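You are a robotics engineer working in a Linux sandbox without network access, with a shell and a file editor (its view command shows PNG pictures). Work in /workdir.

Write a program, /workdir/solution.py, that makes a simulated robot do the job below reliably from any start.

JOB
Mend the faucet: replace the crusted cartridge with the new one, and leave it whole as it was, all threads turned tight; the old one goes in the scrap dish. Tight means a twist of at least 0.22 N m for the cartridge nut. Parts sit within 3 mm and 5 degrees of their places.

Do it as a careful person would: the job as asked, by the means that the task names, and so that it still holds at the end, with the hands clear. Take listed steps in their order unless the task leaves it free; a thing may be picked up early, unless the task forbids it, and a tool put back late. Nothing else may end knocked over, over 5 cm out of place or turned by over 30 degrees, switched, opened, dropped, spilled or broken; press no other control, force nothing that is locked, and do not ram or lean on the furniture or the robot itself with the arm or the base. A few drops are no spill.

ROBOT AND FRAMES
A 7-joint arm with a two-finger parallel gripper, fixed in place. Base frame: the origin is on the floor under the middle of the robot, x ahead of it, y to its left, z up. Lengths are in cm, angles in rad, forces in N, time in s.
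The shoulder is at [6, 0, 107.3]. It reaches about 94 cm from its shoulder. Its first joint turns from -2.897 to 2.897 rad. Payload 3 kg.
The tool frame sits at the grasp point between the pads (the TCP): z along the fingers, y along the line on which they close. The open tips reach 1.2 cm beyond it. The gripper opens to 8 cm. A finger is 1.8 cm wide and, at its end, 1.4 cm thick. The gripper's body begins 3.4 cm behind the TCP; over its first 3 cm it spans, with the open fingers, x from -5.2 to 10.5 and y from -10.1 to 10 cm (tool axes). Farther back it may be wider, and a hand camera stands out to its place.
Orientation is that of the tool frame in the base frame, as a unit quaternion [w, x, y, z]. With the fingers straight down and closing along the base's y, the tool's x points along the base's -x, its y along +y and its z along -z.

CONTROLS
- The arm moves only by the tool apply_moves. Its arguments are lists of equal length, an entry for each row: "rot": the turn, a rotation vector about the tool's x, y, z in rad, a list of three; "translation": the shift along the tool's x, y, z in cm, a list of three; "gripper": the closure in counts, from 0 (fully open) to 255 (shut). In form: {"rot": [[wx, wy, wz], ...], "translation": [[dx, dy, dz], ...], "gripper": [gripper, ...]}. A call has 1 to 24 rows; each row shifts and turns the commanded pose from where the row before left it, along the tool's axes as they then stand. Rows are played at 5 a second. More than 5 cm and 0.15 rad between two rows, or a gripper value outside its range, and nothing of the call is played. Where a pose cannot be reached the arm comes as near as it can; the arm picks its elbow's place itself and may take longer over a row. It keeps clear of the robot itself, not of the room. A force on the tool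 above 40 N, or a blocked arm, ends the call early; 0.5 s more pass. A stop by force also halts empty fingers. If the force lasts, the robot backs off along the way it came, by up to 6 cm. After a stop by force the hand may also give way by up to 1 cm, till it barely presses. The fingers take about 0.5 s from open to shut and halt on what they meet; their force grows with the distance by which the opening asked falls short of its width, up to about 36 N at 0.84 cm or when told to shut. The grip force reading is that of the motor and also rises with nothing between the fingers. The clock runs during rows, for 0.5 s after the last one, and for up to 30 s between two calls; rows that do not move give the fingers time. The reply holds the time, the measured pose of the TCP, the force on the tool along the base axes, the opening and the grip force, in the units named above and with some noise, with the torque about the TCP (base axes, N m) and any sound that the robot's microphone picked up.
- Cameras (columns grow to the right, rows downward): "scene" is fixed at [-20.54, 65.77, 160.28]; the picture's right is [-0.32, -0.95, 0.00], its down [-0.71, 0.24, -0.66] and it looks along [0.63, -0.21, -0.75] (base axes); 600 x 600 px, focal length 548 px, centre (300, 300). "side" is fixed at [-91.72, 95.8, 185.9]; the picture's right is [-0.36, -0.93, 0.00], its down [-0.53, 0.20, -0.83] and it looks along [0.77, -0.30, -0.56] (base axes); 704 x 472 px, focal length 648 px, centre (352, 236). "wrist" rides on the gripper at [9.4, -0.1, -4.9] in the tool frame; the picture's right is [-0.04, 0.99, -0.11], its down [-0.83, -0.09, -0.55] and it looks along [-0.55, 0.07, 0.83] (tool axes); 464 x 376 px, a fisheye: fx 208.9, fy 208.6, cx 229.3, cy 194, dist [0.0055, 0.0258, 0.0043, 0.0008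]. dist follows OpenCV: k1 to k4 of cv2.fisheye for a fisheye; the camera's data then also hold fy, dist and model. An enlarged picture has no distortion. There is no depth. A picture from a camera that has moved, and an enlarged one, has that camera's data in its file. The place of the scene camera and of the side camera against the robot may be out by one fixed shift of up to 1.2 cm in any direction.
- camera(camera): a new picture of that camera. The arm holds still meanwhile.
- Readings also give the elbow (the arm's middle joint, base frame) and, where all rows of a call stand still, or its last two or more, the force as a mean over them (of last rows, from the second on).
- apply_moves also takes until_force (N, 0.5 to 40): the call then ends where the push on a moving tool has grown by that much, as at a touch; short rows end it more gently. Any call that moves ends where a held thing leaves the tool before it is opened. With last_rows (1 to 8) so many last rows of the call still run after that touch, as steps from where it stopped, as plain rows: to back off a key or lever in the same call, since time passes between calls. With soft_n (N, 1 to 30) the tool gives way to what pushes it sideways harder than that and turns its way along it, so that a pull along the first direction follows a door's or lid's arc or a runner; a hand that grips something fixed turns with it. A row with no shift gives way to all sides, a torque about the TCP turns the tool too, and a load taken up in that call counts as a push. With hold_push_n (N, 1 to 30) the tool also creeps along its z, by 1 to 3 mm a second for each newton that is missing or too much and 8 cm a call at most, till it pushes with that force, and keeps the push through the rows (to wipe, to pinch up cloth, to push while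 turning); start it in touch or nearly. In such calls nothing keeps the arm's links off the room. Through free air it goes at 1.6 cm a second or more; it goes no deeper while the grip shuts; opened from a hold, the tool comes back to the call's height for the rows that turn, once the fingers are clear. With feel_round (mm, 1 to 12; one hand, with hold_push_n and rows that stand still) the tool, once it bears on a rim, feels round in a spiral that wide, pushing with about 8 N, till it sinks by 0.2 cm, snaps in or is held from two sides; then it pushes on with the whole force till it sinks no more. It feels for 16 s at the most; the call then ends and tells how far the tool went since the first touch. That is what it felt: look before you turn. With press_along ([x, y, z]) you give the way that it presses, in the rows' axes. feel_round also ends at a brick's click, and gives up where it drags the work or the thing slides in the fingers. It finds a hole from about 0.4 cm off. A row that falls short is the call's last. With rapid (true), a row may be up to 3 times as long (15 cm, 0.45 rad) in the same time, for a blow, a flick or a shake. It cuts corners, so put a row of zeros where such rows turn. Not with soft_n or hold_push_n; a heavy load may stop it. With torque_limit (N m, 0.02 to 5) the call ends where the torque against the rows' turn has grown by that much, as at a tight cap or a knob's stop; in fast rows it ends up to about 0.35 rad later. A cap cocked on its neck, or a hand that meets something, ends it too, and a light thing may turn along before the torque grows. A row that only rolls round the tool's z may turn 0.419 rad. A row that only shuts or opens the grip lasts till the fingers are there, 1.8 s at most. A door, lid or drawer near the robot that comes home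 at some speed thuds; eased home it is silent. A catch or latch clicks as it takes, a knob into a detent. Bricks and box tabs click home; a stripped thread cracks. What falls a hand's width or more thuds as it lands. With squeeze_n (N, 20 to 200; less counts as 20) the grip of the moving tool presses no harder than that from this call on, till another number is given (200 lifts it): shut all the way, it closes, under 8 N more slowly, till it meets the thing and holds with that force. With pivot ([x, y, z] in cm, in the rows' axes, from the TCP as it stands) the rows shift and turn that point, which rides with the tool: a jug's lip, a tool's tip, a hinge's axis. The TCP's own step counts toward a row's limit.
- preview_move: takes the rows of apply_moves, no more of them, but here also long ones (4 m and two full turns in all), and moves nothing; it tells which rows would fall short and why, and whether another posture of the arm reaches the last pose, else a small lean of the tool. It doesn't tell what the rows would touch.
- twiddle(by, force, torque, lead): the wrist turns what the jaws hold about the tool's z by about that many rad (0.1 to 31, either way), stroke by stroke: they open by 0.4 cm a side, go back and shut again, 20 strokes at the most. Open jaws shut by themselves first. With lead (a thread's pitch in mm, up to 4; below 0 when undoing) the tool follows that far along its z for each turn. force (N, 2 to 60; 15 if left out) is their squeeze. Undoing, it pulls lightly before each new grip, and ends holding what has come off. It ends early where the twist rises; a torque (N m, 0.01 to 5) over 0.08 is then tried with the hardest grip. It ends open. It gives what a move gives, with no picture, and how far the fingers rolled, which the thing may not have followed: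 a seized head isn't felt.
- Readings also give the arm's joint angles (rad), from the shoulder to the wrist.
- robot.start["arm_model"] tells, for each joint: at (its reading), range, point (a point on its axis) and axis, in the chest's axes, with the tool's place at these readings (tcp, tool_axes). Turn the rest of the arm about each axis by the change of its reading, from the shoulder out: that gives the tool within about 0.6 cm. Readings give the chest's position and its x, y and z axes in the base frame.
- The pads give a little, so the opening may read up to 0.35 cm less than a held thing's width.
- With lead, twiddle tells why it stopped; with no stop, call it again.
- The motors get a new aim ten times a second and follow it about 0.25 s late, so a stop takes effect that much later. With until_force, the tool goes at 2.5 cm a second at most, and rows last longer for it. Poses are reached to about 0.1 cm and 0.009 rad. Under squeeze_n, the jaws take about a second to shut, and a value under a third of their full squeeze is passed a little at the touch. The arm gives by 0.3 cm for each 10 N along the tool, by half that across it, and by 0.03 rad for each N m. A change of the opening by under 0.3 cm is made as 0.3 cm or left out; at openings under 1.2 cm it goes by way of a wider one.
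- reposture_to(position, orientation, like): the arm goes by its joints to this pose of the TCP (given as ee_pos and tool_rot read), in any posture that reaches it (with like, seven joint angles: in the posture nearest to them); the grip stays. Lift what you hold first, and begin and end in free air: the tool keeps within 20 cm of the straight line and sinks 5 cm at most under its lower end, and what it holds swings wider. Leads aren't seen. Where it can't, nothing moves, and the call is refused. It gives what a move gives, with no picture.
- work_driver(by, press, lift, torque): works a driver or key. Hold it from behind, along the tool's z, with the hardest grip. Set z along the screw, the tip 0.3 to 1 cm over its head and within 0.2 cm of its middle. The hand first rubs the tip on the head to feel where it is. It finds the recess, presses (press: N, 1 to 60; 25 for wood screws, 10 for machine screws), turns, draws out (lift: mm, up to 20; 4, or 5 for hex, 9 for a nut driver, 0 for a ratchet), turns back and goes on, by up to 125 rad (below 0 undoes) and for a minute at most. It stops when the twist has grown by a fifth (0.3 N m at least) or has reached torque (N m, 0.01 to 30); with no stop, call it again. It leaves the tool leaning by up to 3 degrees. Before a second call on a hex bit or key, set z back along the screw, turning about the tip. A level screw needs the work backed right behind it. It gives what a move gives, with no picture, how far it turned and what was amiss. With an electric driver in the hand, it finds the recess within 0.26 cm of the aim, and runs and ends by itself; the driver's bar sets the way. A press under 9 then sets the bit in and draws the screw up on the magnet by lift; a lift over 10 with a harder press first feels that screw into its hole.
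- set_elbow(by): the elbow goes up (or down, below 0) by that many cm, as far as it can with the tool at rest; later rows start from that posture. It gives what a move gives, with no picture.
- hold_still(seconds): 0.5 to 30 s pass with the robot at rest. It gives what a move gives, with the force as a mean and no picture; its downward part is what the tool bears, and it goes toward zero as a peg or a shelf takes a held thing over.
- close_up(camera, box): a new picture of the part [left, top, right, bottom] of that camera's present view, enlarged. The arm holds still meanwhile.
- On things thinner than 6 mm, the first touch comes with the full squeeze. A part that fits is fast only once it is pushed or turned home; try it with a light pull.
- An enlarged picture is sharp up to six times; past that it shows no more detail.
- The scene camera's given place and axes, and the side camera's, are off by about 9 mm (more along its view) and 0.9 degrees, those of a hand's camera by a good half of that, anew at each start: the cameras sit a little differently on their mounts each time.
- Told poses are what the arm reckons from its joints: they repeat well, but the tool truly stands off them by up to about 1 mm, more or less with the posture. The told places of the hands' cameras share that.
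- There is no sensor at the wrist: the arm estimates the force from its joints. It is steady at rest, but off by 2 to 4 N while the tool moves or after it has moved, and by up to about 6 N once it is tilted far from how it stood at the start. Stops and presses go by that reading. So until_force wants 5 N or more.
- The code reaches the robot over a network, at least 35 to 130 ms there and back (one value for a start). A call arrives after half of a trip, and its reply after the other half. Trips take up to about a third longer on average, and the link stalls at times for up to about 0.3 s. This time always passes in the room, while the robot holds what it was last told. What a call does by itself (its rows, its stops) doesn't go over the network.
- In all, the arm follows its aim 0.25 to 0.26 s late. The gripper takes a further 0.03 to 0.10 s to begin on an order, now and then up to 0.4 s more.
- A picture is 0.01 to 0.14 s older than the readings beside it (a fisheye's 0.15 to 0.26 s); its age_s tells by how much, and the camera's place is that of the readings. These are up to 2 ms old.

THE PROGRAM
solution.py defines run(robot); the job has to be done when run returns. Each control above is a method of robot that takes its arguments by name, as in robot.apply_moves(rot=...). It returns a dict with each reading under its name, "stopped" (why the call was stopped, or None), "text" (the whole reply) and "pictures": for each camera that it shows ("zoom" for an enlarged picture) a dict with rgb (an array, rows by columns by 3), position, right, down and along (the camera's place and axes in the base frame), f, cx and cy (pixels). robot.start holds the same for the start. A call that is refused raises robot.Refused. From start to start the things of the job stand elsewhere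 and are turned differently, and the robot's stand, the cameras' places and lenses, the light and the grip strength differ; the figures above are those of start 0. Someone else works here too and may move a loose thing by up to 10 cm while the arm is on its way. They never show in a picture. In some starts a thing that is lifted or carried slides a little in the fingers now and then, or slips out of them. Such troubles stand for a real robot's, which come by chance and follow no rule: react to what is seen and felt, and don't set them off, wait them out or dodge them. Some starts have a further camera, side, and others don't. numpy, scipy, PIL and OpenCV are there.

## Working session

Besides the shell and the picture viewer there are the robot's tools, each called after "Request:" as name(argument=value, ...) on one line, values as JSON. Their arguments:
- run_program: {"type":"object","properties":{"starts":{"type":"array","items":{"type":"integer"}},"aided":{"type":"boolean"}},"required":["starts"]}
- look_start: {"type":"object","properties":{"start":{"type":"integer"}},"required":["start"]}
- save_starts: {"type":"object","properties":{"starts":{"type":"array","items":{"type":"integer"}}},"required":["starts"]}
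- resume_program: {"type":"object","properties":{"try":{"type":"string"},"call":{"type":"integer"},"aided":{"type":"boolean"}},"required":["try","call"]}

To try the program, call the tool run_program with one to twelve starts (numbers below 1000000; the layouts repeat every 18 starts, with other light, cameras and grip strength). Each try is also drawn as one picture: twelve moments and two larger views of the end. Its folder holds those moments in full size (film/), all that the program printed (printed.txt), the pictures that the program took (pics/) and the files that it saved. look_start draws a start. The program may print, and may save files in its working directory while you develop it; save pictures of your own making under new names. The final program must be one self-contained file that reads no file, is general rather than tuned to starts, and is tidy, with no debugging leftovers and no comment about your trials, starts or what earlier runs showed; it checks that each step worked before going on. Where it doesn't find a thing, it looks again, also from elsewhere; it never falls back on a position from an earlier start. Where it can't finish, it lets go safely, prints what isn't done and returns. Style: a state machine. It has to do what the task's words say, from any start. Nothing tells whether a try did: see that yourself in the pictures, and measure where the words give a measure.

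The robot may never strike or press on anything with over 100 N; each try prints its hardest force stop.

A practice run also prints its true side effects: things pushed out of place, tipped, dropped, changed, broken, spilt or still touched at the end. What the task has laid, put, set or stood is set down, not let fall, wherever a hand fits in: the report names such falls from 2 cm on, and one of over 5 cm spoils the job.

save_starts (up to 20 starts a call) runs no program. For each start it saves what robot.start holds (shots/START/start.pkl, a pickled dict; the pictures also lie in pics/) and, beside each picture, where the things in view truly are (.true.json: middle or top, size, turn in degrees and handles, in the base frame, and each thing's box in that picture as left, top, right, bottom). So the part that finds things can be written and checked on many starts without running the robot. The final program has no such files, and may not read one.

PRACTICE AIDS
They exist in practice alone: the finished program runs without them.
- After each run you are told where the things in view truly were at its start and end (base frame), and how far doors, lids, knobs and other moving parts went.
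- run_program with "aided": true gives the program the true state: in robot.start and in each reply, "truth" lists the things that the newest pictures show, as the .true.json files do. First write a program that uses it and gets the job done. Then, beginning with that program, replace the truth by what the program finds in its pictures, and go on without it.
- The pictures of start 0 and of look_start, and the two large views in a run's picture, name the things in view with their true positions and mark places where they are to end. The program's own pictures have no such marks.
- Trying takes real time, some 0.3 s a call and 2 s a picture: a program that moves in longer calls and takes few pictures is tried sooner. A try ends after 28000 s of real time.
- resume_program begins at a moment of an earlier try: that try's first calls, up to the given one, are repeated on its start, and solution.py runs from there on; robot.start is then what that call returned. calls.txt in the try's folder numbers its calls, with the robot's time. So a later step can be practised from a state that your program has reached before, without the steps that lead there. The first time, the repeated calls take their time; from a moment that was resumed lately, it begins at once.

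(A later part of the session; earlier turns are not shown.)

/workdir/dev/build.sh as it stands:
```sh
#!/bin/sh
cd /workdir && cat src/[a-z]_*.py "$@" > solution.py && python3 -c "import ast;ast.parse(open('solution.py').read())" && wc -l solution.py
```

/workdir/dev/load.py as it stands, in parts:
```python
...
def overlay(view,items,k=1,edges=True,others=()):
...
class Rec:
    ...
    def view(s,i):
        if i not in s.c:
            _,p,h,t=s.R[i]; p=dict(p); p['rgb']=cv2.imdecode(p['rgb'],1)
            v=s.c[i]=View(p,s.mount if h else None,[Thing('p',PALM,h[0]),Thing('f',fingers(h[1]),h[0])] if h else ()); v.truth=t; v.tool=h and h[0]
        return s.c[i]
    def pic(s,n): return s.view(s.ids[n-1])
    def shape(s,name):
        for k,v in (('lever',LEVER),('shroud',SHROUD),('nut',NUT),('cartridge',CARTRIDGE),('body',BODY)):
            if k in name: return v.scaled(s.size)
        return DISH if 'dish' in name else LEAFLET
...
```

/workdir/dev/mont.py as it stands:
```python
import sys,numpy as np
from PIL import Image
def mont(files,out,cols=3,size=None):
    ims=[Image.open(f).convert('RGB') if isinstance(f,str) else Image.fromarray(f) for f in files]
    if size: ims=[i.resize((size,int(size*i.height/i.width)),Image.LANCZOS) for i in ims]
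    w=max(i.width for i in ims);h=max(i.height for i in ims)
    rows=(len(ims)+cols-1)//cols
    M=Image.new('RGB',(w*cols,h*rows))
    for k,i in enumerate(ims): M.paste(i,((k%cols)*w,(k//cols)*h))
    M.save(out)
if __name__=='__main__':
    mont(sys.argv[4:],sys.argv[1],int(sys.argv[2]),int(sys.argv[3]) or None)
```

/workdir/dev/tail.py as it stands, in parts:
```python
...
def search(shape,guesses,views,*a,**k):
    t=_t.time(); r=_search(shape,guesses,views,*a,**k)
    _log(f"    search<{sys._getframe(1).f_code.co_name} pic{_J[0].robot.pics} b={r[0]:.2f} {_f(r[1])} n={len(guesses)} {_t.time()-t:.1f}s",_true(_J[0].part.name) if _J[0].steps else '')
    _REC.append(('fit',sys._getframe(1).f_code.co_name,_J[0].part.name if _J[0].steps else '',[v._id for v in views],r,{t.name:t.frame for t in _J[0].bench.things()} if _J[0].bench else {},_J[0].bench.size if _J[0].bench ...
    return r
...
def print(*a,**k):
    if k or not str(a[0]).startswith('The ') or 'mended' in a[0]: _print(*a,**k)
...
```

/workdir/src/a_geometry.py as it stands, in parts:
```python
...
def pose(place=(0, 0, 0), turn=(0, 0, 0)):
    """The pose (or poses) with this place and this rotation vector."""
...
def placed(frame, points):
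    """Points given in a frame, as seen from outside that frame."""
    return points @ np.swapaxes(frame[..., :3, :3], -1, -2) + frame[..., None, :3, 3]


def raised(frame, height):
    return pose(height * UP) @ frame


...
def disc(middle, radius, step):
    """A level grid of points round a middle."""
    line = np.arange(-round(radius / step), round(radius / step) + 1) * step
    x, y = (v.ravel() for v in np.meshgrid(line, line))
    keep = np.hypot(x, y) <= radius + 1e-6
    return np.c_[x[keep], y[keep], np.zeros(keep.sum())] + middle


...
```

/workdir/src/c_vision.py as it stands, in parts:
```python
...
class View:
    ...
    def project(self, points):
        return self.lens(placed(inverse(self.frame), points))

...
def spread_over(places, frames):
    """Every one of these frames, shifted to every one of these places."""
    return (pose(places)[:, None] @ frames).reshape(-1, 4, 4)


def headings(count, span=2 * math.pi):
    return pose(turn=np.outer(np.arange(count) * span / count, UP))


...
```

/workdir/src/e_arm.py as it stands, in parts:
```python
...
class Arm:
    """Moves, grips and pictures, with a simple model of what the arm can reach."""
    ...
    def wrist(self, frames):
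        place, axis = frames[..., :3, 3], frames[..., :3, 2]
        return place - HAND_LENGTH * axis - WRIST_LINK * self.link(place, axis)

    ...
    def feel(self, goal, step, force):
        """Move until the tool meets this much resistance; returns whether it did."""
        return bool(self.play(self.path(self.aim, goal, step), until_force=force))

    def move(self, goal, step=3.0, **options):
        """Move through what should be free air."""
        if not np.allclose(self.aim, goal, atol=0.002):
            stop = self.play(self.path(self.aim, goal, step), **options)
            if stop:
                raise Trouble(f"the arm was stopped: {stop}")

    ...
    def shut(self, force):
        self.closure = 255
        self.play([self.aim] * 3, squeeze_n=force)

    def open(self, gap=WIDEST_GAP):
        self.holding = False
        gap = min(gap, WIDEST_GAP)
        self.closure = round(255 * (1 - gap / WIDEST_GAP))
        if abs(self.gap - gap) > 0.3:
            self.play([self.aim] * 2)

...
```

Request:
run_program(starts=[4,14,22,32], aided=true)

```text
start 4: the program ran to its end; ended at 148 s after 88 calls; force stops 0; side effects: faucet shroud is still touched; picture: runs/026_start4/film.png
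truly, at the start (base frame, cm): new cartridge middle [9.5, 64.8, 76.5], turned 90.0 degrees; faucet shroud middle [20.8, 52.5, 81.3], turned -36.0 degrees; faucet lever middle [23.6, 50.5, 84.5], turned -36.0 degrees; faucet scrap top [33.2, 29.5, 73.7], turned -47.0 degrees; scrap dish middle [33.2, 29.5, 74.7], turned -47.0 degrees
truly, at the end (base frame, cm): new cartridge middle [9.5, 64.8, 76.5], turned 90.0 degrees; cartridge nut middle [20.8, 52.5, 81.5], turned -13.0 degrees; faucet shroud middle [47.0, 37.9, 76.5], turned -50.0 degrees; faucet lever middle [-1.5, 55.3, 74.6], turned -40.0 degrees; crusted cartridge middle [20.7, 52.4, 81.8], turned -36.0 degrees; faucet scrap top [33.2, 29.5, 73.7], turned -47.0 degrees; scrap dish middle [33.2, 29.5, 74.7], turned -47.0 degrees; leaflet middle [41.5, 63.3, 86.6], turned -19.0 degrees
open 82 [([47.1, 37.9, 75.1], 1)]
up 84 [([47.0, 37.9, 76.5], 1)]
wait 86 [([47.0, 37.9, 76.5], 1)]
wait 88 [([47.0, 37.9, 76.5], 1)]
calls 88 pics 20 real 128

start 14: the program ran to its end; ended at 140 s after 84 calls; force stops 0; side effects: none; picture: runs/026_start14/film.png
truly, at the start (base frame, cm): new cartridge middle [59.1, 72.5, 77.4], turned -70.0 degrees; faucet shroud middle [58.1, 33.6, 82.2], turned -82.0 degrees; faucet lever middle [58.6, 30.0, 85.6], turned -82.0 degrees; faucet scrap top [57.1, 7.2, 74.4], turned -106.0 degrees; scrap dish middle [57.1, 7.2, 75.5], turned -106.0 degrees
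truly, at the end (base frame, cm): new cartridge middle [59.1, 72.5, 77.4], turned -70.0 degrees; cartridge nut middle [58.1, 33.6, 82.3], turned -82.0 degrees; faucet shroud middle [73.1, 18.7, 75.8], turned -91.0 degrees; faucet lever middle [45.1, 45.0, 75.4], turned -100.0 degrees; crusted cartridge middle [58.0, 33.5, 82.8], turned -82.0 degrees; faucet scrap top [57.1, 7.2, 74.4], turned -106.0 degrees; scrap dish middle [57.1, 7.2, 75.5], turned -106.0 degrees; leaflet middle [85.5, 45.3, 87.6], turned -69.0 degrees
open 78 [([73.1, 18.7, 75.8], 0)]
up 80 [([73.1, 18.7, 75.8], 0)]
wait 82 [([73.1, 18.7, 75.8], 0)]
wait 84 [([73.1, 18.7, 75.8], 0)]
calls 84 pics 20 real 118

start 22: the program ran to its end; ended at 144 s after 85 calls; force stops 0; side effects: none; picture: runs/026_start22/film.png
truly, at the start (base frame, cm): new cartridge middle [9.5, 64.8, 76.5], turned 90.0 degrees; faucet shroud middle [20.8, 52.5, 81.3], turned -36.0 degrees; faucet lever middle [23.6, 50.5, 84.5], turned -36.0 degrees; faucet scrap top [33.2, 29.5, 73.7], turned -47.0 degrees; scrap dish middle [33.2, 29.5, 74.7], turned -47.0 degrees
truly, at the end (base frame, cm): new cartridge middle [9.5, 64.8, 76.5], turned 90.0 degrees; cartridge nut middle [20.8, 52.5, 81.5], turned -13.0 degrees; faucet shroud middle [48.2, 37.6, 75.0], turned -50.0 degrees; faucet lever middle [-1.5, 57.8, 74.6], turned -40.0 degrees; crusted cartridge middle [20.7, 52.4, 81.8], turned -36.0 degrees; faucet scrap top [33.2, 29.5, 73.7], turned -47.0 degrees; scrap dish middle [33.2, 29.5, 74.7], turned -47.0 degrees; leaflet middle [41.5, 63.3, 86.6], turned -19.0 degrees
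open 79 [([48.2, 37.6, 75.0], 0)]
up 81 [([48.2, 37.6, 75.0], 0)]
wait 83 [([48.2, 37.6, 75.0], 0)]
wait 85 [([48.2, 37.6, 75.0], 0)]
calls 85 pics 20 real 116

start 32: the program ran to its end; ended at 140 s after 83 calls; force stops 0; side effects: none; picture: runs/026_start32/film.png
truly, at the start (base frame, cm): new cartridge middle [59.1, 72.5, 77.4], turned -70.0 degrees; faucet shroud middle [58.1, 33.6, 82.2], turned -82.0 degrees; faucet lever middle [58.6, 30.0, 85.6], turned -82.0 degrees; faucet scrap top [57.1, 7.2, 74.4], turned -106.0 degrees
truly, at the end (base frame, cm): new cartridge middle [59.1, 72.5, 77.4], turned -70.0 degrees; cartridge nut middle [58.1, 33.6, 82.3], turned -82.0 degrees; faucet shroud middle [73.2, 18.5, 75.8], turned -90.0 degrees; faucet lever middle [44.9, 45.1, 75.4], turned -100.0 degrees; crusted cartridge middle [58.0, 33.5, 82.8], turned -82.0 degrees; faucet scrap top [57.1, 7.2, 74.4], turned -106.0 degrees; scrap dish middle [57.1, 7.2, 75.5], turned -106.0 degrees; leaflet middle [85.5, 45.3, 87.6], turned -69.0 degrees
open 77 [([73.2, 18.5, 75.8], 0)]
up 79 [([73.2, 18.5, 75.8], 0)]
wait 81 [([73.2, 18.5, 75.8], 0)]
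wait 83 [([73.2, 18.5, 75.8], 0)]
calls 83 pics 20 real 116
```

```bash
cd /workdir && tail -22 runs/026_start4/log.txt | cut -c1-150; cat > /tmp/v.py <<'E'
exec(open('/workdir/dev/load.py').read())
r=Rec('026_start4')
mont([cv2.resize(r.pic(n).rgb[90:330,80:400],None,fx=2,fy=2) for n in (len(r.ids)-1,len(r.ids))]+[cv2.resize(np.array(Image.open(sorted(glob.glob('runs/026_start4/pics/*wrist.png'))[-1]))[90:330,80:400,:3],None,fx=2,fy=2)],'dev/a.png',3)
E
python3 /tmp/v.py
```

```text
      61 apply_m t=104.0 n=9  p=[20.81, 52.44, 89.17] F=[-1.0, 0.6, 0.2] gap=7.96 j7=-0.311 j3=0.134 bias=0.04   
      62 apply_m t=106.3 n=7 {'until_force': 10} p=[20.77, 52.68, 85.09] F=[-0.3, 0.4, -0.2] gap=7.96 j7=-0.298 j3=0.129 bias=0.06   
    search<confirm pic14 b=0.91 (20.83,52.52,79.53) y-35.1 t0.2 n=4 0.2s TRUE (20.80,52.50,79.6) y-36.0 t0
      65 apply_m t=108.6 n=1  p=[20.85, 52.46, 85.09] F=[-1.7, 1.0, -0.9] gap=7.96 j7=-0.309 j3=0.136 bias=0.05   
      66 apply_m t=110.8 n=8 {'until_force': 8} p=[20.82, 52.51, 82.28] F=[-1.8, 0.3, 1.0] gap=7.96 j7=-0.298 j3=0.127 bias=0.07   
      67 apply_m t=111.7 n=1  p=[20.84, 52.5, 82.15] F=[-0.5, 1.2, 1.0] gap=7.96 j7=-0.298 j3=0.127 bias=0.07   
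GRIP n=67 shroud (20.83,52.52,79.53) y-35.1 t0.2 TRUE (20.80,52.50,79.6) y-36.0 t0
      68 apply_m t=113.9 n=3 {'squeeze_n': 28} p=[20.83, 52.46, 82.16] F=[-0.2, 0.9, -0.1] gap=5.29 j7=-0.291 j3=0.127 bias=0.07 pop  
LIFT n=68 shroud (20.83,52.52,79.53) y-35.1 t0.2 TRUE (20.80,52.50,79.6) y-36.0 t0
      69 apply_m t=116.7 n=11  p=[20.86, 52.47, 83.84] F=[-2.0, 0.7, -0.8] gap=5.29 j7=-0.298 j3=0.136 bias=0.06   
      70 apply_m t=119.2 n=9  p=[20.92, 52.45, 88.69] F=[-0.7, 0.4, -0.1] gap=5.29 j7=-0.318 j3=0.159 bias=0.04   
    search<inspect_grip pic15 b=0.95 (20.93,52.45,86.06) y-35.1 t0.2 n=4 0.1s TRUE (20.90,52.50,86.1) y-36.0 t0
    search<inspect_grip pic15 b=0.95 (20.93,52.46,86.06) y-35.1 t0.2 n=16 0.1s TRUE (20.90,52.50,86.1) y-36.0 t0
PARK n=72 shroud (20.93,52.45,86.06) y-35.1 t0.2 TRUE (20.90,52.50,86.1) y-36.0 t0
      73 apply_m t=121.8 n=2  p=[20.94, 52.45, 90.68] F=[-0.7, 0.6, -1.7] gap=5.29 j7=-0.325 j3=0.166 bias=0.04   
      74 apply_m t=125.7 n=16  p=[48.24, 37.33, 90.75] F=[-0.9, 0.4, -1.1] gap=5.29 j7=-0.696 j3=-0.077 bias=-0.02   
      75 apply_m t=126.6 n=1  p=[48.33, 37.61, 90.62] F=[-1.6, 1.0, 0.3] gap=5.29 j7=-0.684 j3=-0.079 bias=-0.02   
      76 apply_m t=129.8 n=12 {'until_force': 10} p=[48.28, 37.59, 83.91] F=[-0.2, 0.5, -1.1] gap=5.29 j7=-0.709 j3=-0.054 bias=-0.03   
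      79 apply_m t=134.1 n=10 {'until_force': 8} p=[48.24, 37.68, 77.93] F=[-0.6, 0.4, 0.0] gap=5.29 j7=-0.73 j3=-0.058 bias=-0.05   
      80 apply_m t=138.0 n=20 {'until_force': 6} p=[48.27, 37.69, 75.93] F=[-1.8, 1.3, -0.2] gap=5.29 j7=-0.731 j3=-0.049 bias=-0.05   stopped in row 
      81 apply_m t=139.2 n=2  p=[48.28, 37.7, 75.93] F=[-1.4, 1.0, 0.2] gap=7.77 j7=-0.73 j3=-0.049 bias=-0.05   
      83 apply_m t=140.4 n=2  p=[48.27, 37.65, 77.35] F=[-0.7, 1.0, -0.6] gap=7.77 j7=-0.726 j3=-0.051 bias=-0.05   
```

View /workdir/dev/a.png

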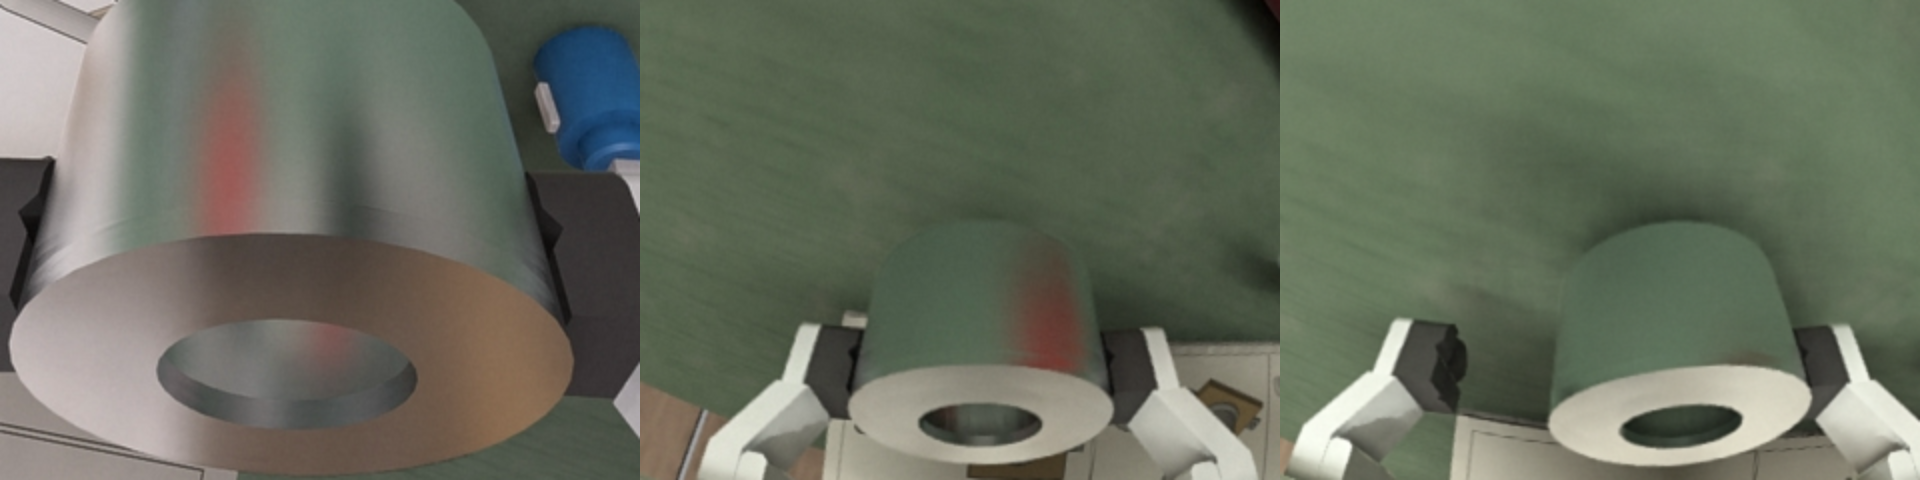

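```bash
cd /workdir && grep -h "squeeze_n.*pop" runs/02[3-6]*/log.txt | wc -l; grep -l "squeeze_n.*pop" runs/02[3-6]*/log.txt; cat > dev/x1.py <<'E'

def run(robot):
    def show(tag):
        r=robot.camera(camera='wrist')
        print(tag,[(t['centre'],t['tilt']) for t in r['truth'] if 'shroud' in t['name']])
    def mv(dz,g,n=2,**k):
        r=robot.apply_moves(rot=[[0,0,0]]*n,translation=[[0,0,dz/n]]*n,gripper=[round(255*(1-g/8))]*n,**k); print(r['ee_pos'],r['force'],r['finger_gap'],(r['stopped'] or '')[:20],r.get('heard'))
    mv(0,6.2); show('open')
    mv(.6,6.2,6,until_force=10); show('down')
    mv(0,7.8); show('wide')
    mv(-2,7.8); show('up')
E
dev/build.sh dev/x1.py
```

```text
1
runs/026_start4/log.txt
1653 solution.py
```

Request:
resume_program(try="026_start4", call=80, aided=true)

```text
start 4: the program ran to its end; ended at 144 s after 8 calls; force stops 0; side effects: faucet shroud is still touched; picture: runs/027_start4/film.png
truly, at the start (base frame, cm): new cartridge middle [9.5, 64.8, 76.5], turned 90.0 degrees; faucet shroud middle [20.8, 52.5, 81.3], turned -36.0 degrees; faucet lever middle [23.6, 50.5, 84.5], turned -36.0 degrees; faucet scrap top [33.2, 29.5, 73.7], turned -47.0 degrees; scrap dish middle [33.2, 29.5, 74.7], turned -47.0 degrees
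truly, at the end (base frame, cm): new cartridge middle [9.5, 64.8, 76.5], turned 90.0 degrees; cartridge nut middle [20.8, 52.5, 81.5], turned -13.0 degrees; faucet shroud middle [47.0, 37.9, 77.1], turned -50.0 degrees; faucet lever middle [-1.5, 55.3, 74.6], turned -40.0 degrees; crusted cartridge middle [20.7, 52.4, 81.8], turned -36.0 degrees; faucet scrap top [33.2, 29.5, 73.7], turned -47.0 degrees; scrap dish middle [33.2, 29.5, 74.7], turned -47.0 degrees; leaflet middle [41.5, 63.3, 86.6], turned -19.0 degrees
[48.26, 37.69, 75.92] [-1.4, 1.0, 0.1] 6.18  None
open [([47.8, 37.8, 75.1], 1)]
[48.3, 37.7, 75.9] [0.1, 0.9, 1.3] 6.18 stopped in row 6: th None
down [([47.9, 37.8, 75.1], 1)]
[48.2, 37.69, 75.89] [-0.4, 1.6, 0.5] 7.77  None
wide [([47.0, 37.9, 75.1], 1)]
[48.21, 37.64, 77.89] [-0.6, 0.3, 0.4] 7.77  None
up [([47.0, 37.9, 77.1], 1)]
```

```bash
cd /workdir && for r in 025_start4 024_start14 026_start22 026_start14; do grep -A4 "^GRIP.*shroud" runs/$r/log.txt | head -4 | grep "^  " | cut -c1-140; done; cat > dev/x1.py <<'E'

def run(robot):
    def where():
        r=robot.camera(camera='wrist')
        return np.array([t['centre'] for t in r['truth'] if 'shroud' in t['name']][0])
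    def mv(dz,g,n=2,rz=0,**k):
        r=robot.apply_moves(rot=[[0,0,rz/n]]*n,translation=[[0,0,dz/n]]*n,gripper=[round(255*(1-g/8))]*n,**k); return r
    out=[]
    for i in range(36):
        a=mv(0,0,3,squeeze_n=28)
        b=mv(0,6.0); c=mv(0,7.8)
        f=lambda r: round(float(np.hypot(*r['force'][:2])),1)
        out.append(f"{a['finger_gap']},{a['force'][2]},{a.get('heard') or ''}|{b['finger_gap']},{f(b)}{b.get('heard') or ''}|{c['finger_gap']},{f(c)}")
        mv(0,7.8,1,rz=.03)
    print('  '.join(out))
E
dev/build.sh dev/x1.py
```

```text
      63 apply_m t=109.8 n=3 {'squeeze_n': 28} p=[20.78, 52.52, 82.18] F=[-2.9, 0.4, 1.2] gap=5.29 j7=-0.297 j3=0.113 bias=0.07   
      64 apply_m t=112.7 n=11  p=[20.86, 52.52, 83.79] F=[-0.7, 1.1, -0.2] gap=5.25 j7=-0.3 j3=0.12 bias=0.06 pop  
      67 apply_m t=105.6 n=3 {'squeeze_n': 28} p=[58.06, 33.56, 83.14] F=[-1.2, 1.4, -1.0] gap=5.39 j7=-0.36   
      68 apply_m t=108.3 n=11  p=[58.14, 33.48, 84.85] F=[0.1, 0.3, -1.0] gap=5.39 j7=-0.354 pop  
      65 apply_m t=109.8 n=3 {'squeeze_n': 28} p=[20.66, 52.6, 82.33] F=[-2.4, 1.0, 0.7] gap=5.28 j7=-0.333 j3=0.059 bias=0.03   
      66 apply_m t=112.6 n=11  p=[20.73, 52.56, 83.94] F=[-0.9, 0.0, 1.2] gap=5.28 j7=-0.335 j3=0.063 bias=0.03 pop  
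      65 apply_m t=108.2 n=3 {'squeeze_n': 28} p=[58.04, 33.52, 83.2] F=[1.2, 0.7, 0.2] gap=5.42 j7=-0.347 j3=-0.138 bias=-0.08   
      66 apply_m t=111.0 n=11  p=[58.09, 33.5, 84.81] F=[1.5, 1.3, -1.4] gap=5.42 j7=-0.344 j3=-0.141 bias=-0.07 pop  
1657 solution.py
```

Request:
resume_program(try="026_start4", call=67, aided=true)

```text
start 4: the program ran to its end; ended at 307 s after 144 calls; force stops 0; side effects: none; picture: runs/028_start4/film.png
truly, at the start (base frame, cm): new cartridge middle [9.5, 64.8, 76.5], turned 90.0 degrees; faucet shroud middle [20.8, 52.5, 81.3], turned -36.0 degrees; faucet lever middle [23.6, 50.5, 84.5], turned -36.0 degrees; faucet scrap top [33.2, 29.5, 73.7], turned -47.0 degrees; scrap dish middle [33.2, 29.5, 74.7], turned -47.0 degrees
truly, at the end (base frame, cm): new cartridge middle [9.5, 64.8, 76.5], turned 90.0 degrees; faucet shroud middle [20.8, 52.5, 81.4], turned -37.0 degrees; faucet lever middle [-1.5, 55.3, 74.6], turned -40.0 degrees; crusted cartridge middle [20.7, 52.4, 81.8], turned -36.0 degrees; faucet scrap top [33.2, 29.5, 73.7], turned -47.0 degrees; leaflet middle [41.5, 63.3, 86.6], turned -19.0 degrees; scrap dish middle [33.2, 29.5, 74.7], turned -47.0 degrees
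5.29,-0.1,pop|5.99,1.3snap|7.77,1.3  5.33,0.4,|6.03,1.5|7.81,1.4  5.33,0.8,|6.03,1.3|7.84,1.4  5.33,-0.5,|6.03,1.6|7.84,1.6  5.37,1.0,|5.96,0.6|7.84,0.5  5.37,0.6,|5.96,1.7|7.77,1.6  5.37,0.6,|5.96,1.4|7.77,1.5  5.37,0.7,|5.96,1.0|7.77,0.8  5.37,0.4,|5.96,1.6|7.84,1.6  5.33,1.0,|5.96,1.6|7.84,1.6  5.33,1.3,|6.03,1.6|7.84,1.7  5.33,-1.3,|5.99,1.7|7.81,1.7  5.29,0.1,|5.99,0.9|7.77,0.9  5.25,-0.8,|5.96,2.1|7.84,2.1  5.22,0.7,pop|6.03,1.9|7.81,2.1  5.25,-1.0,|5.96,1.3|7.84,1.1  5.22,1.8,|6.03,1.7|7.81,1.7  5.22,0.1,|5.99,1.6|7.81,1.6  5.25,2.4,|5.96,0.9|7.84,0.9  5.29,1.9,|5.99,1.2|7.77,1.2  5.33,0.5,|5.99,1.6|7.81,1.6  5.37,-0.2,|5.96,0.6|7.84,0.4  5.37,0.2,|5.96,1.4|7.77,1.5  5.37,-0.1,|5.96,0.7|7.77,0.7  5.37,0.1,|5.99,1.1|7.77,1.2  5.37,-0.1,|5.99,1.3|7.77,1.2  5.37,-1.1,|5.99,1.7|7.77,1.7  5.37,1.9,|5.96,2.2|7.77,2.1  5.33,1.2,|5.96,1.1|7.84,1.1  5.33,-1.7,|5.99,0.8|7.81,0.8  5.25,-0.4,|5.96,0.1|7.77,0.1  5.22,0.5,|6.03,1.7|7.84,1.6  5.22,-0.4,|5.99,1.5|7.81,1.5  5.22,-0.9,|5.99,1.5|7.81,1.8  5.25,0.1,|5.96,1.4|7.84,1.3  5.25,0.0,|5.96,2.0|7.77,1.9
```

```bash
cd /workdir && cat > dev/x1.py <<'E'

def run(robot):
    def where():
        r=robot.camera(camera='wrist')
        return np.array([t['centre'] for t in r['truth'] if 'shroud' in t['name']][0])
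    arm=Arm.__new__(Arm); arm.robot=robot; arm.reading=robot.start; arm.aim=arm.frame; arm.closure=0; arm.holding=False; arm.sounds=''
    arm.shoulder=np.array([6,0,107.3]); arm.mid_roll=-.785; arm.roll_span=2.897
    base=arm.frame
    for name,force,dz,two in (('28',28,0,0),('20',20,0,0),('28two',28,0,1),('40',40,0,0),('28high',28,.5,0)):
        out=[]
        for i in range(18):
            T=raised(base,dz)@pose(turn=(0,0,.03*i)); arm.move(T,.3); arm.sounds=''
            if two: arm.open(5.7)
            arm.shut(force); g=arm.reading['finger_gap']; s1=arm.sounds
            arm.move(raised(T,1.4),.15); g2=arm.reading['finger_gap']; s2=arm.sounds
            arm.open(5.75); z=where()[2]
            out.append(f"{g:.2f}"[2:]+('p' if s1 else '')+('' if s2 else '?')+('S' if z>82 else ''))
            arm.move(T,.3,until_force=10); arm.open(8); arm.move(base,.3)
            if 'snap' not in arm.sounds:
                arm.shut(20); arm.feel(raised(base,-1.5),.15,28); arm.open(8)
        print(name,' '.join(out))
E
dev/build.sh dev/x1.py
```

```text
1663 solution.py
```

Request:
resume_program(try="026_start4", call=67, aided=true)

```text
start 4: the program ran to its end; ended at 1845 s after 1003 calls; force stops 0; side effects: faucet worn is still touched; picture: runs/029_start4/film.png
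truly, at the start (base frame, cm): new cartridge middle [9.5, 64.8, 76.5], turned 90.0 degrees; faucet shroud middle [20.8, 52.5, 81.3], turned -36.0 degrees; faucet lever middle [23.6, 50.5, 84.5], turned -36.0 degrees; faucet scrap top [33.2, 29.5, 73.7], turned -47.0 degrees; scrap dish middle [33.2, 29.5, 74.7], turned -47.0 degrees
truly, at the end (base frame, cm): new cartridge middle [9.5, 64.8, 76.5], turned 90.0 degrees; faucet shroud middle [20.8, 52.5, 81.4], turned -70.0 degrees; faucet lever middle [-1.5, 55.3, 74.6], turned -40.0 degrees; crusted cartridge middle [20.7, 52.5, 81.8], turned -38.0 degrees; faucet scrap top [33.2, 29.5, 73.7], turned -47.0 degrees; leaflet middle [41.5, 63.3, 86.6], turned -19.0 degrees; scrap dish middle [33.2, 29.5, 74.7], turned -47.0 degrees
28 29p 29 25 29 33 37 37? 37? 37 37? 37? 37? 33p 33p 29p 25p 22p 18p
20 22 22 25 29 29? 33? 37 37? 37? 37? 37 37? 37 33 22? 25 22 22?
28two 18 22 25 25 33 33? 33? 37 37 37? 33? 37 29? 33? 18? 22? 22p 18?
40 18 18 22 25 25? 29 33 33 33S 33S 33? 25? 18? 18? 18? 22p 18p 18p
28high 18? 22 22? 25 29 33 33 29 33? 33? 29p 25p 22? 22? 29? 25? 22 18?
```

```bash
cd /workdir && cat > dev/x1.py <<'E'

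def run(robot):
    def show(tag):
        r=robot.camera(camera='wrist')
        print(tag,[(t['centre'],t['tilt']) for t in r['truth'] if 'shroud' in t['name']])
    def mv(dz,g,n=2,**k):
        r=robot.apply_moves(rot=[[0,0,0]]*n,translation=[[0,0,dz/n]]*n,gripper=[round(255*(1-g/8))]*n,**k); print(r['ee_pos'],r['force'],r['finger_gap'],(r['stopped'] or '')[:20],r.get('heard'))
    mv(0,7.8); show('open')
    mv(0,8); show('full')
    mv(0,5.7); mv(0,0,3,squeeze_n=20); mv(0,7.8); show('regrip')
    mv(1.8,7.8,12,until_force=28); show('down')
    mv(-2,7.8); show('up')
E
dev/build.sh dev/x1.py
```

```text
1654 solution.py
```

Request:
resume_program(try="026_start4", call=80, aided=true)

```text
start 4: the program ran to its end; ended at 149 s after 12 calls; force stops 0; side effects: faucet shroud is still touched; picture: runs/030_start4/film.png
truly, at the start (base frame, cm): new cartridge middle [9.5, 64.8, 76.5], turned 90.0 degrees; faucet shroud middle [20.8, 52.5, 81.3], turned -36.0 degrees; faucet lever middle [23.6, 50.5, 84.5], turned -36.0 degrees; faucet scrap top [33.2, 29.5, 73.7], turned -47.0 degrees; scrap dish middle [33.2, 29.5, 74.7], turned -47.0 degrees
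truly, at the end (base frame, cm): new cartridge middle [9.5, 64.8, 76.5], turned 90.0 degrees; cartridge nut middle [20.8, 52.5, 81.5], turned -13.0 degrees; faucet shroud middle [47.0, 37.9, 77.0], turned -50.0 degrees; faucet lever middle [-1.5, 55.3, 74.6], turned -40.0 degrees; crusted cartridge middle [20.7, 52.4, 81.8], turned -36.0 degrees; faucet scrap top [33.2, 29.5, 73.7], turned -47.0 degrees; scrap dish middle [33.2, 29.5, 74.7], turned -47.0 degrees; leaflet middle [41.5, 63.3, 86.6], turned -19.0 degrees
[48.26, 37.69, 75.92] [-1.4, 1.0, 0.2] 7.77  None
open [([47.1, 37.9, 75.1], 1)]
[48.26, 37.69, 75.92] [-1.5, 1.0, 0.0] 7.77  None
full [([47.1, 37.9, 75.1], 1)]
[48.26, 37.69, 75.92] [-1.4, 1.2, 0.3] 5.7  None
[48.26, 37.69, 75.92] [-1.5, 1.2, 0.2] 5.29  None
[48.26, 37.69, 75.91] [-1.6, 1.1, 0.0] 7.77  None
regrip [([47.1, 37.9, 75.1], 1)]
[48.38, 37.73, 75.85] [-0.5, 0.8, 1.0] 7.77 stopped in row 10: t None
down [([47.1, 38.0, 75.1], 1)]
[48.23, 37.59, 77.79] [-0.5, 2.6, -0.7] 7.77  None
up [([47.0, 37.9, 77.0], 1)]
```

```bash
cd /workdir && grep -A14 -m1 "not where" runs/025_start4/log.txt | cut -c1-150; grep -c thud runs/024_start14/log.txt; cat > dev/x1.py <<'E'

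def run(robot):
    def show(tag):
        r=robot.camera(camera='wrist')
        print(tag,[(t['centre'],t['tilt']) for t in r['truth'] if 'shroud' in t['name']])
    def mv(dz,g,n=2,rot=(0,0,0),**k):
        r=robot.apply_moves(rot=[[v/n for v in rot]]*n,translation=[[0,0,dz/n]]*n,gripper=[round(255*(1-g/8))]*n,**k); print(r['ee_pos'],r['force'],r['moment'],r['finger_gap'],(r['stopped'] or '')[:20],r.get('heard'))
    mv(0,6.2); show('open')
    for a in (.15,-.3,.15): mv(0,6.2,6,rot=(a,0,0))
    mv(0,7); show('rock x')
    for a in (.2,-.4,.2): mv(0,7,6,rot=(0,a,0))
    mv(0,7.8); show('rock y')
    mv(-2,7.8); show('up')
E
dev/build.sh dev/x1.py
```

```text
  !! Trouble('it is not where it was')
SEEK n=78 shroud (48.25,37.50,73.30) y-50.5 t0.0 TRUE (47.00,37.70,77.8) y-51.0 t1
      79 apply_m t=139.3 n=7  p=[48.23, 37.44, 85.38] F=[-0.7, 0.3, -1.3] gap=7.77 j7=-0.7 j3=-0.075 bias=-0.04   
      80 apply_m t=141.0 n=5  p=[48.23, 37.49, 99.28] F=[0.1, 0.3, -0.3] gap=7.77 j7=-0.672 j3=-0.068 bias=-0.01   
      81 apply_m t=142.0 n=1  p=[48.21, 37.52, 101.3] F=[-0.5, 0.7, 0.3] gap=7.77 j7=-0.67 j3=-0.065 bias=-0.01   
      82 apply_m t=146.2 n=18  p=[36.23, 49.45, 101.26] F=[-0.9, 0.5, -0.1] gap=7.77 j7=1.614 j3=-0.002 bias=0.00   
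      83 apply_m t=147.0 n=1 {'until_force': 10} p=[36.21, 49.55, 101.32] F=[-1.4, -0.3, -0.3] gap=7.77 j7=1.616 j3=0.0 bias=0.00   
      86 apply_m t=152.9 n=19  p=[42.28, 25.53, 101.2] F=[-1.6, 1.5, -0.1] gap=7.77 j7=-0.712 j3=-0.33 bias=0.08   
      87 apply_m t=153.7 n=1 {'until_force': 10} p=[42.21, 25.53, 101.32] F=[-1.6, 1.2, -1.1] gap=7.77 j7=-0.705 j3=-0.325 bias=0.08   
      90 apply_m t=159.6 n=20  p=[60.23, 43.57, 101.24] F=[-1.4, -0.4, -0.4] gap=7.77 j7=-3.234 j3=-0.175 bias=-0.05   
      91 apply_m t=160.5 n=1 {'until_force': 10} p=[60.2, 43.45, 101.3] F=[-1.6, -0.1, -0.4] gap=7.77 j7=-3.243 j3=-0.173 bias=-0.05   
      94 apply_m t=164.7 n=10  p=[55.51, 15.68, 101.17] F=[-0.9, 0.8, -0.5] gap=7.77 j7=-3.183 j3=-0.353 bias=0.00   
      95 apply_m t=166.4 n=5  p=[55.52, 15.74, 92.95] F=[0.2, 0.3, -0.6] gap=7.77 j7=-3.236 j3=-0.332 bias=-0.05   
      96 apply_m t=169.4 n=10 {'until_force': 10} p=[55.51, 15.74, 86.95] F=[-1.5, 0.8, 0.6] gap=7.77 j7=-3.306 j3=-0.339 bias=-0.12   
      99 apply_m t=175.1 n=19  p=[49.5, 15.75, 86.95] F=[-1.5, 1.7, 0.3] gap=7.77 j7=-0.956 j3=-0.705 bias=-0.17   
0
1655 solution.py
```

Request:
resume_program(try="026_start4", call=80, aided=true)

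```text
start 4: the program ran to its end; ended at 154 s after 14 calls; force stops 0; side effects: faucet shroud is still touched; picture: runs/031_start4/film.png
truly, at the start (base frame, cm): new cartridge middle [9.5, 64.8, 76.5], turned 90.0 degrees; faucet shroud middle [20.8, 52.5, 81.3], turned -36.0 degrees; faucet lever middle [23.6, 50.5, 84.5], turned -36.0 degrees; faucet scrap top [33.2, 29.5, 73.7], turned -47.0 degrees; scrap dish middle [33.2, 29.5, 74.7], turned -47.0 degrees
truly, at the end (base frame, cm): new cartridge middle [9.5, 64.8, 76.5], turned 90.0 degrees; cartridge nut middle [20.8, 52.5, 81.5], turned -13.0 degrees; faucet shroud middle [47.0, 37.9, 77.0], turned -50.0 degrees; faucet lever middle [-1.5, 55.3, 74.6], turned -40.0 degrees; crusted cartridge middle [20.7, 52.4, 81.8], turned -36.0 degrees; faucet scrap top [33.2, 29.5, 73.7], turned -47.0 degrees; scrap dish middle [33.2, 29.5, 74.7], turned -47.0 degrees; leaflet middle [41.5, 63.3, 86.6], turned -19.0 degrees
[48.26, 37.69, 75.92] [-1.4, 1.0, 0.1] [0.04, -0.25, 0.29] 6.18  None
open [([47.8, 37.8, 75.1], 1)]
[48.24, 37.7, 76.32] [-3.5, -0.2, 8.8] [0.3, 0.1, 0.13] 6.22  None
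[48.22, 37.62, 75.88] [-1.8, 0.7, 0.0] [-0.01, -0.18, 0.08] 6.18  None
[48.26, 37.66, 75.97] [-1.6, 1.4, -1.0] [-0.09, -0.18, 0.05] 6.18  None
[48.26, 37.66, 75.95] [-1.5, 1.5, -1.0] [-0.09, -0.17, 0.06] 6.99  None
rock x [([47.4, 37.8, 75.1], 1)]
[48.26, 37.68, 76.1] [0.7, -0.1, 3.0] [0.37, 0.01, -0.03] 6.99  None
[48.19, 37.72, 76.1] [-2.0, 0.8, 3.7] [0.05, -0.1, 0.04] 6.99  None
[48.19, 37.58, 75.91] [-1.2, 1.2, 0.2] [0.09, -0.04, 0.15] 6.99  None
[48.2, 37.58, 75.91] [-1.1, 1.1, 0.3] [0.09, -0.03, 0.15] 7.77  None
rock y [([47.0, 37.8, 75.1], 1)]
[48.27, 37.65, 77.85] [-0.8, 0.2, -0.8] [0.05, -0.09, 0.1] 7.77  None
up [([47.0, 37.9, 77.0], 1)]
```

```bash
cd /workdir && grep -A40 -m1 "Dropped" runs/025_start0/log.txt | grep -v "^      " | cut -c1-140 | head -12; grep "search<best" runs/025_start4/log.txt | awk '{print $2}' | uniq | tr '\n' ' '; ls runs/025_start4/pics | grep "wrist.png" | tr '\n' ' '; cat > /tmp/v.py <<'E'
exec(open('/workdir/dev/load.py').read())
P=sorted(glob.glob('runs/025_start4/pics/*wrist.png'))
ims=[np.array(Image.open(p))[...,:3] for p in P[6:9]]
r=Rec('025_start1'); ims+=[r.pic(n).rgb for n in (34,35,36)]
def odd(rgb):
    g=np.log(cv2.GaussianBlur(rgb.astype(np.float32).mean(2),(0,0),1.0)+10)
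    k=np.ones((5,5),np.uint8)
    return cv2.dilate(g,k)-cv2.erode(g,k)
mont(ims[:3]+[np.dstack([np.clip(odd(i)*1000,0,255).astype(np.uint8)]*3) for i in ims[:3]]+ims[3:],'dev/a.png',3)
E
python3 /tmp/v.py
```

```text
  !! Dropped('it slipped out of the fingers')
SEEK n=226 shroud (55.86,41.24,88.80) y-34.8 t0.4 TRUE (58.60,40.80,73.8) y-37.0 t0
    search<best pic44 b=0.70 (58.60,40.79,73.85) y0.0 t0.0 n=81 1.8s TRUE (58.60,40.80,73.8) y-37.0 t0
    search<best pic44 b=0.90 (58.60,40.78,73.95) y24.4 t0.1 n=2106 1.2s TRUE (58.60,40.80,73.8) y-37.0 t0
VERIFY n=257 shroud (58.60,40.78,73.95) y24.4 t0.1 TRUE (58.60,40.80,73.8) y-37.0 t0
APPROACH n=257 shroud (58.60,40.78,73.95) y24.4 t0.1 TRUE (58.60,40.80,73.8) y-37.0 t0
    search<confirm pic45 b=0.07 (58.02,39.81,73.95) y24.4 t0.1 n=4 0.3s TRUE (57.50,34.40,73.8) y-35.0 t0
  !! Trouble('it is not where it was')
SEEK n=261 shroud (58.60,40.78,73.95) y24.4 t0.1 TRUE (57.50,34.40,73.8) y-35.0 t0
pic23 pic26 pic29 pic32 pic35 pic38 pic41 pic44 pic49 000_wrist.png 006_wrist.png 009_wrist.png 013_wrist.png 061_wrist.png 090_wrist.png 106_wrist.png 111_wrist.png 115_wrist.png 238_wrist.png 243_wrist.png 277_wrist.png 304_wrist.png 334_wrist.png 360_wrist.png 
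```

View /workdir/dev/a.png

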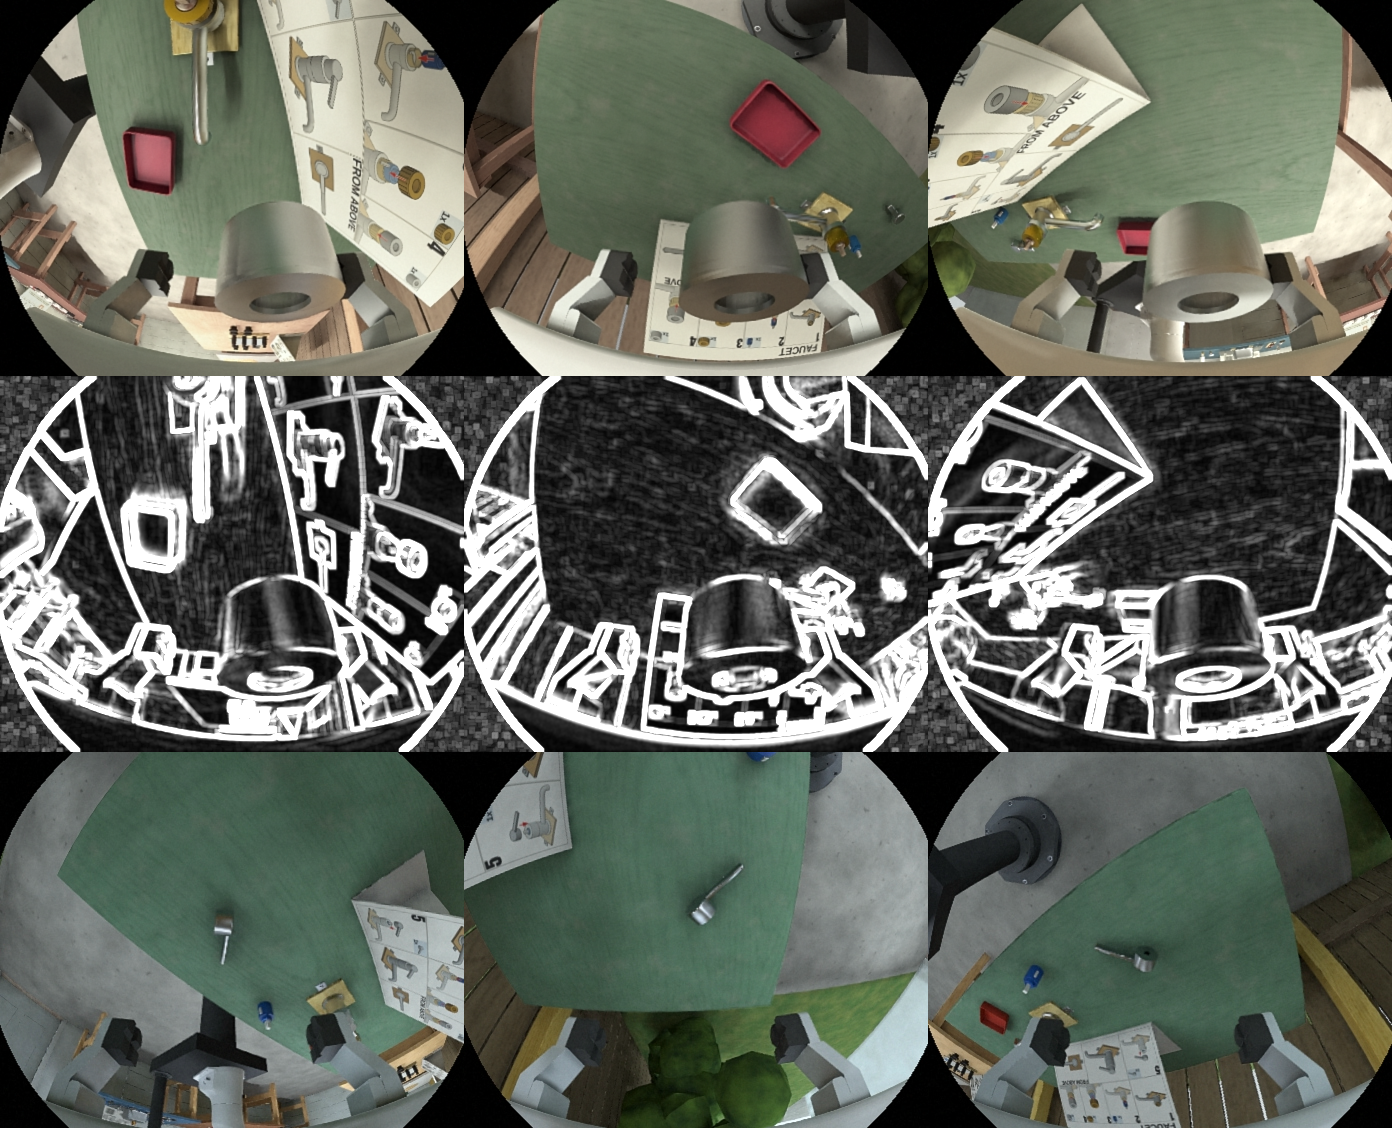

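```bash
cd /workdir && cat > dev/t5.py <<'E'
exec(open('/workdir/dev/load.py').read())
r=Rec('025_start1'); ims=[]
L=r.shape('lever')
fits=[f for f in r.fits if f[1]=='best']
f=fits[15]; V=[r.view(i) for i in f[3]]
G=[]
for sgn in (1,-1):
  for roll in (0,.14):
    A=pose(turn=(0,roll,0))@pose(turn=(sgn*math.pi/2,0,0))@pose((0,0,-1.4)); A[2,3]=2.1*r.size
    g=spread_over(disc((56,45,73.81),3.5,.7),headings(24)@A)
    b,F=search(L,g,V,(.3,.3,.1,.01,.01,.1),.3); print(sgn,roll,b,F[:3,3]); G.append((b,F))
F=max(G,key=first)[1]
for v in V:
    im=overlay(v,[(L,F)],k=3); c=(v.project(placed(F,np.array([[3,0,1.5]])))[0]*3).astype(int); ims.append(im[c[1]-260:c[1]+260,c[0]-300:c[0]+300])
mont(ims,'dev/a.png',3)
E
python3 dev/t5.py
```

```text
1 0 0.25101665745918156 [57.655 43.645 75.82 ]
1 0.14 0.26065201454192233 [57.73  43.677 75.819]
-1 0 0.37022084795296223 [56.073 45.782 75.906]
-1 0.14 0.43166732623722565 [56.089 45.757 75.857]
```

View /workdir/dev/a.png

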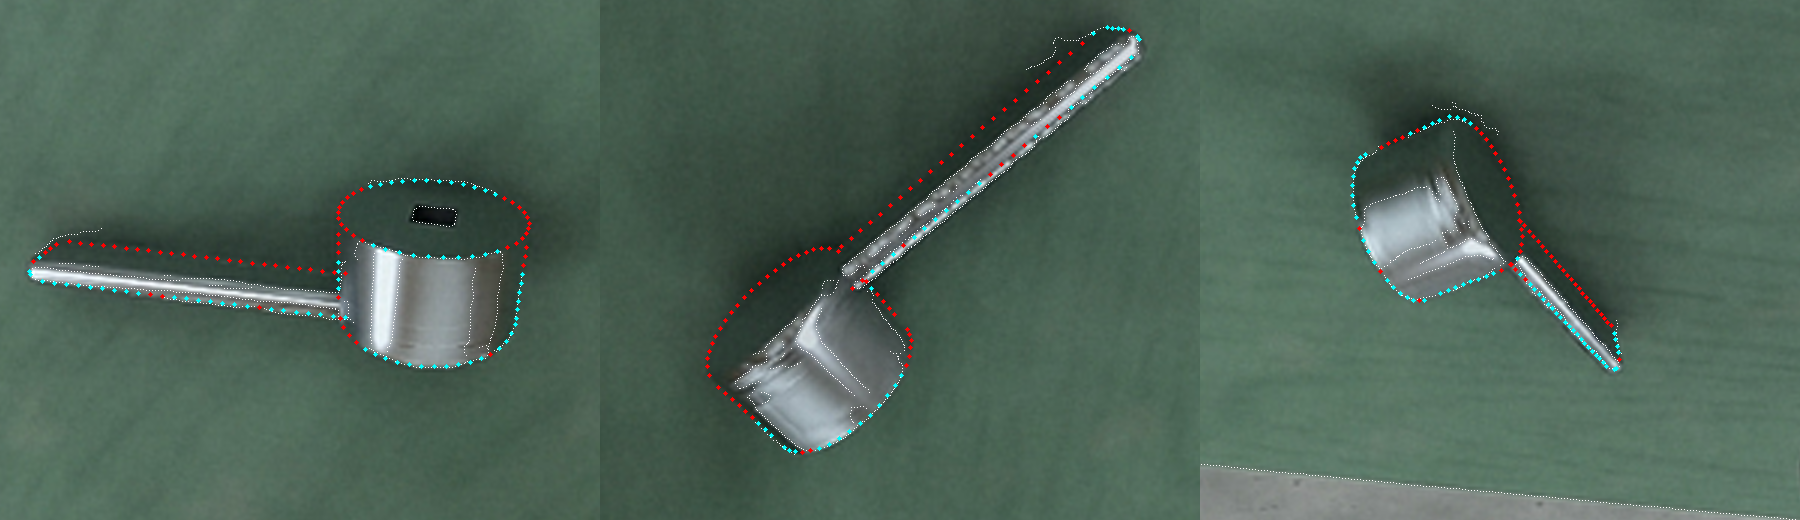

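```bash
cd /workdir && grep -A14 -m1 "^GRIP.*new" runs/025_start9/log.txt | grep "^      " | cut -c1-200; grep -B7 "pic39" runs/025_start9/log.txt | grep "^      " | cut -c1-150; cat > /tmp/v.py <<'E'
exec(open('/workdir/dev/load.py').read())
P=sorted(glob.glob('runs/025_start9/pics/*.png')); P=[p for p in P if '000_' not in p]
print([P[i] for i in (29,30,37,38)])
mont([np.array(Image.open(P[i]))[...,:3] for i in (29,30,37,38)],'dev/a.png',4)
E
python3 /tmp/v.py
```

```text
      160 apply_m t=320.6 n=3 {'squeeze_n': 28} p=[24.84, 79.37, 80.28] F=[3.1, -2.0, 0.9] gap=0.9 j7=-0.051 j3=0.463 bias=0.19   
      161 apply_m t=322.0 n=4  p=[24.83, 79.39, 82.31] F=[2.2, -2.2, 0.1] gap=0.9 j7=-0.049 j3=0.469 bias=0.19   
      164 apply_m t=324.9 n=4  p=[24.87, 79.38, 88.22] F=[1.9, -2.6, 1.3] gap=0.0 j7=-0.054 j3=0.487 bias=0.18   stopped in row 4: the held thing left the tool; the commanded pose is 
      165 apply_m t=326.9 n=7  p=[24.88, 79.36, 93.18] F=[1.7, -3.6, 0.3] gap=0.0 j7=-0.063 j3=0.499 bias=0.17   
      166 apply_m t=328.0 n=3  p=[24.96, 79.36, 100.17] F=[1.3, -2.2, 2.1] gap=0.0 j7=-0.084 j3=0.51 bias=0.15   
      167 apply_m t=329.4 n=2  p=[24.94, 79.37, 100.16] F=[1.4, -2.3, 2.1] gap=7.95 j7=-0.084 j3=0.508 bias=0.15   
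      168 apply_m t=330.5 n=1  p=[24.82, 79.37, 102.12] F=[1.0, -1.6, 1.2] gap=7.95 j7=-0.091 j3=0.508 bias=0.14   
      169 apply_m t=333.1 n=10  p=[12.98, 73.31, 102.07] F=[2.6, -1.5, -0.6] gap=7.95 j7=1.136 j3=0.384 bias=0.12   
      195 apply_m t=374.5 n=14  p=[14.19, 73.44, 87.1] F=[1.9, -2.2, 0.9] gap=7.95 j7=0.318 j3=0.377 bias=0.43   
      196 apply_m t=377.8 n=12 {'until_force': 10} p=[14.11, 73.5, 80.32] F=[2.2, -1.7, 2.1] gap=7.95 j7=0.363 j3=0.29 bias=0.50   
      199 apply_m t=380.5 n=2  p=[14.1, 73.5, 80.34] F=[1.9, -1.7, 2.2] gap=5.9 j7=0.363 j3=0.29 bias=0.49   
      200 apply_m t=383.5 n=12 {'until_force': 8} p=[14.22, 73.45, 75.83] F=[2.5, -1.9, 0.8] gap=5.9 j7=0.398 j3=0.227 bias=0.52   
['runs/025_start9/pics/187_zoom.png', 'runs/025_start9/pics/193_zoom.png', 'runs/025_start9/pics/231_zoom.png', 'runs/025_start9/pics/235_zoom.png']
```

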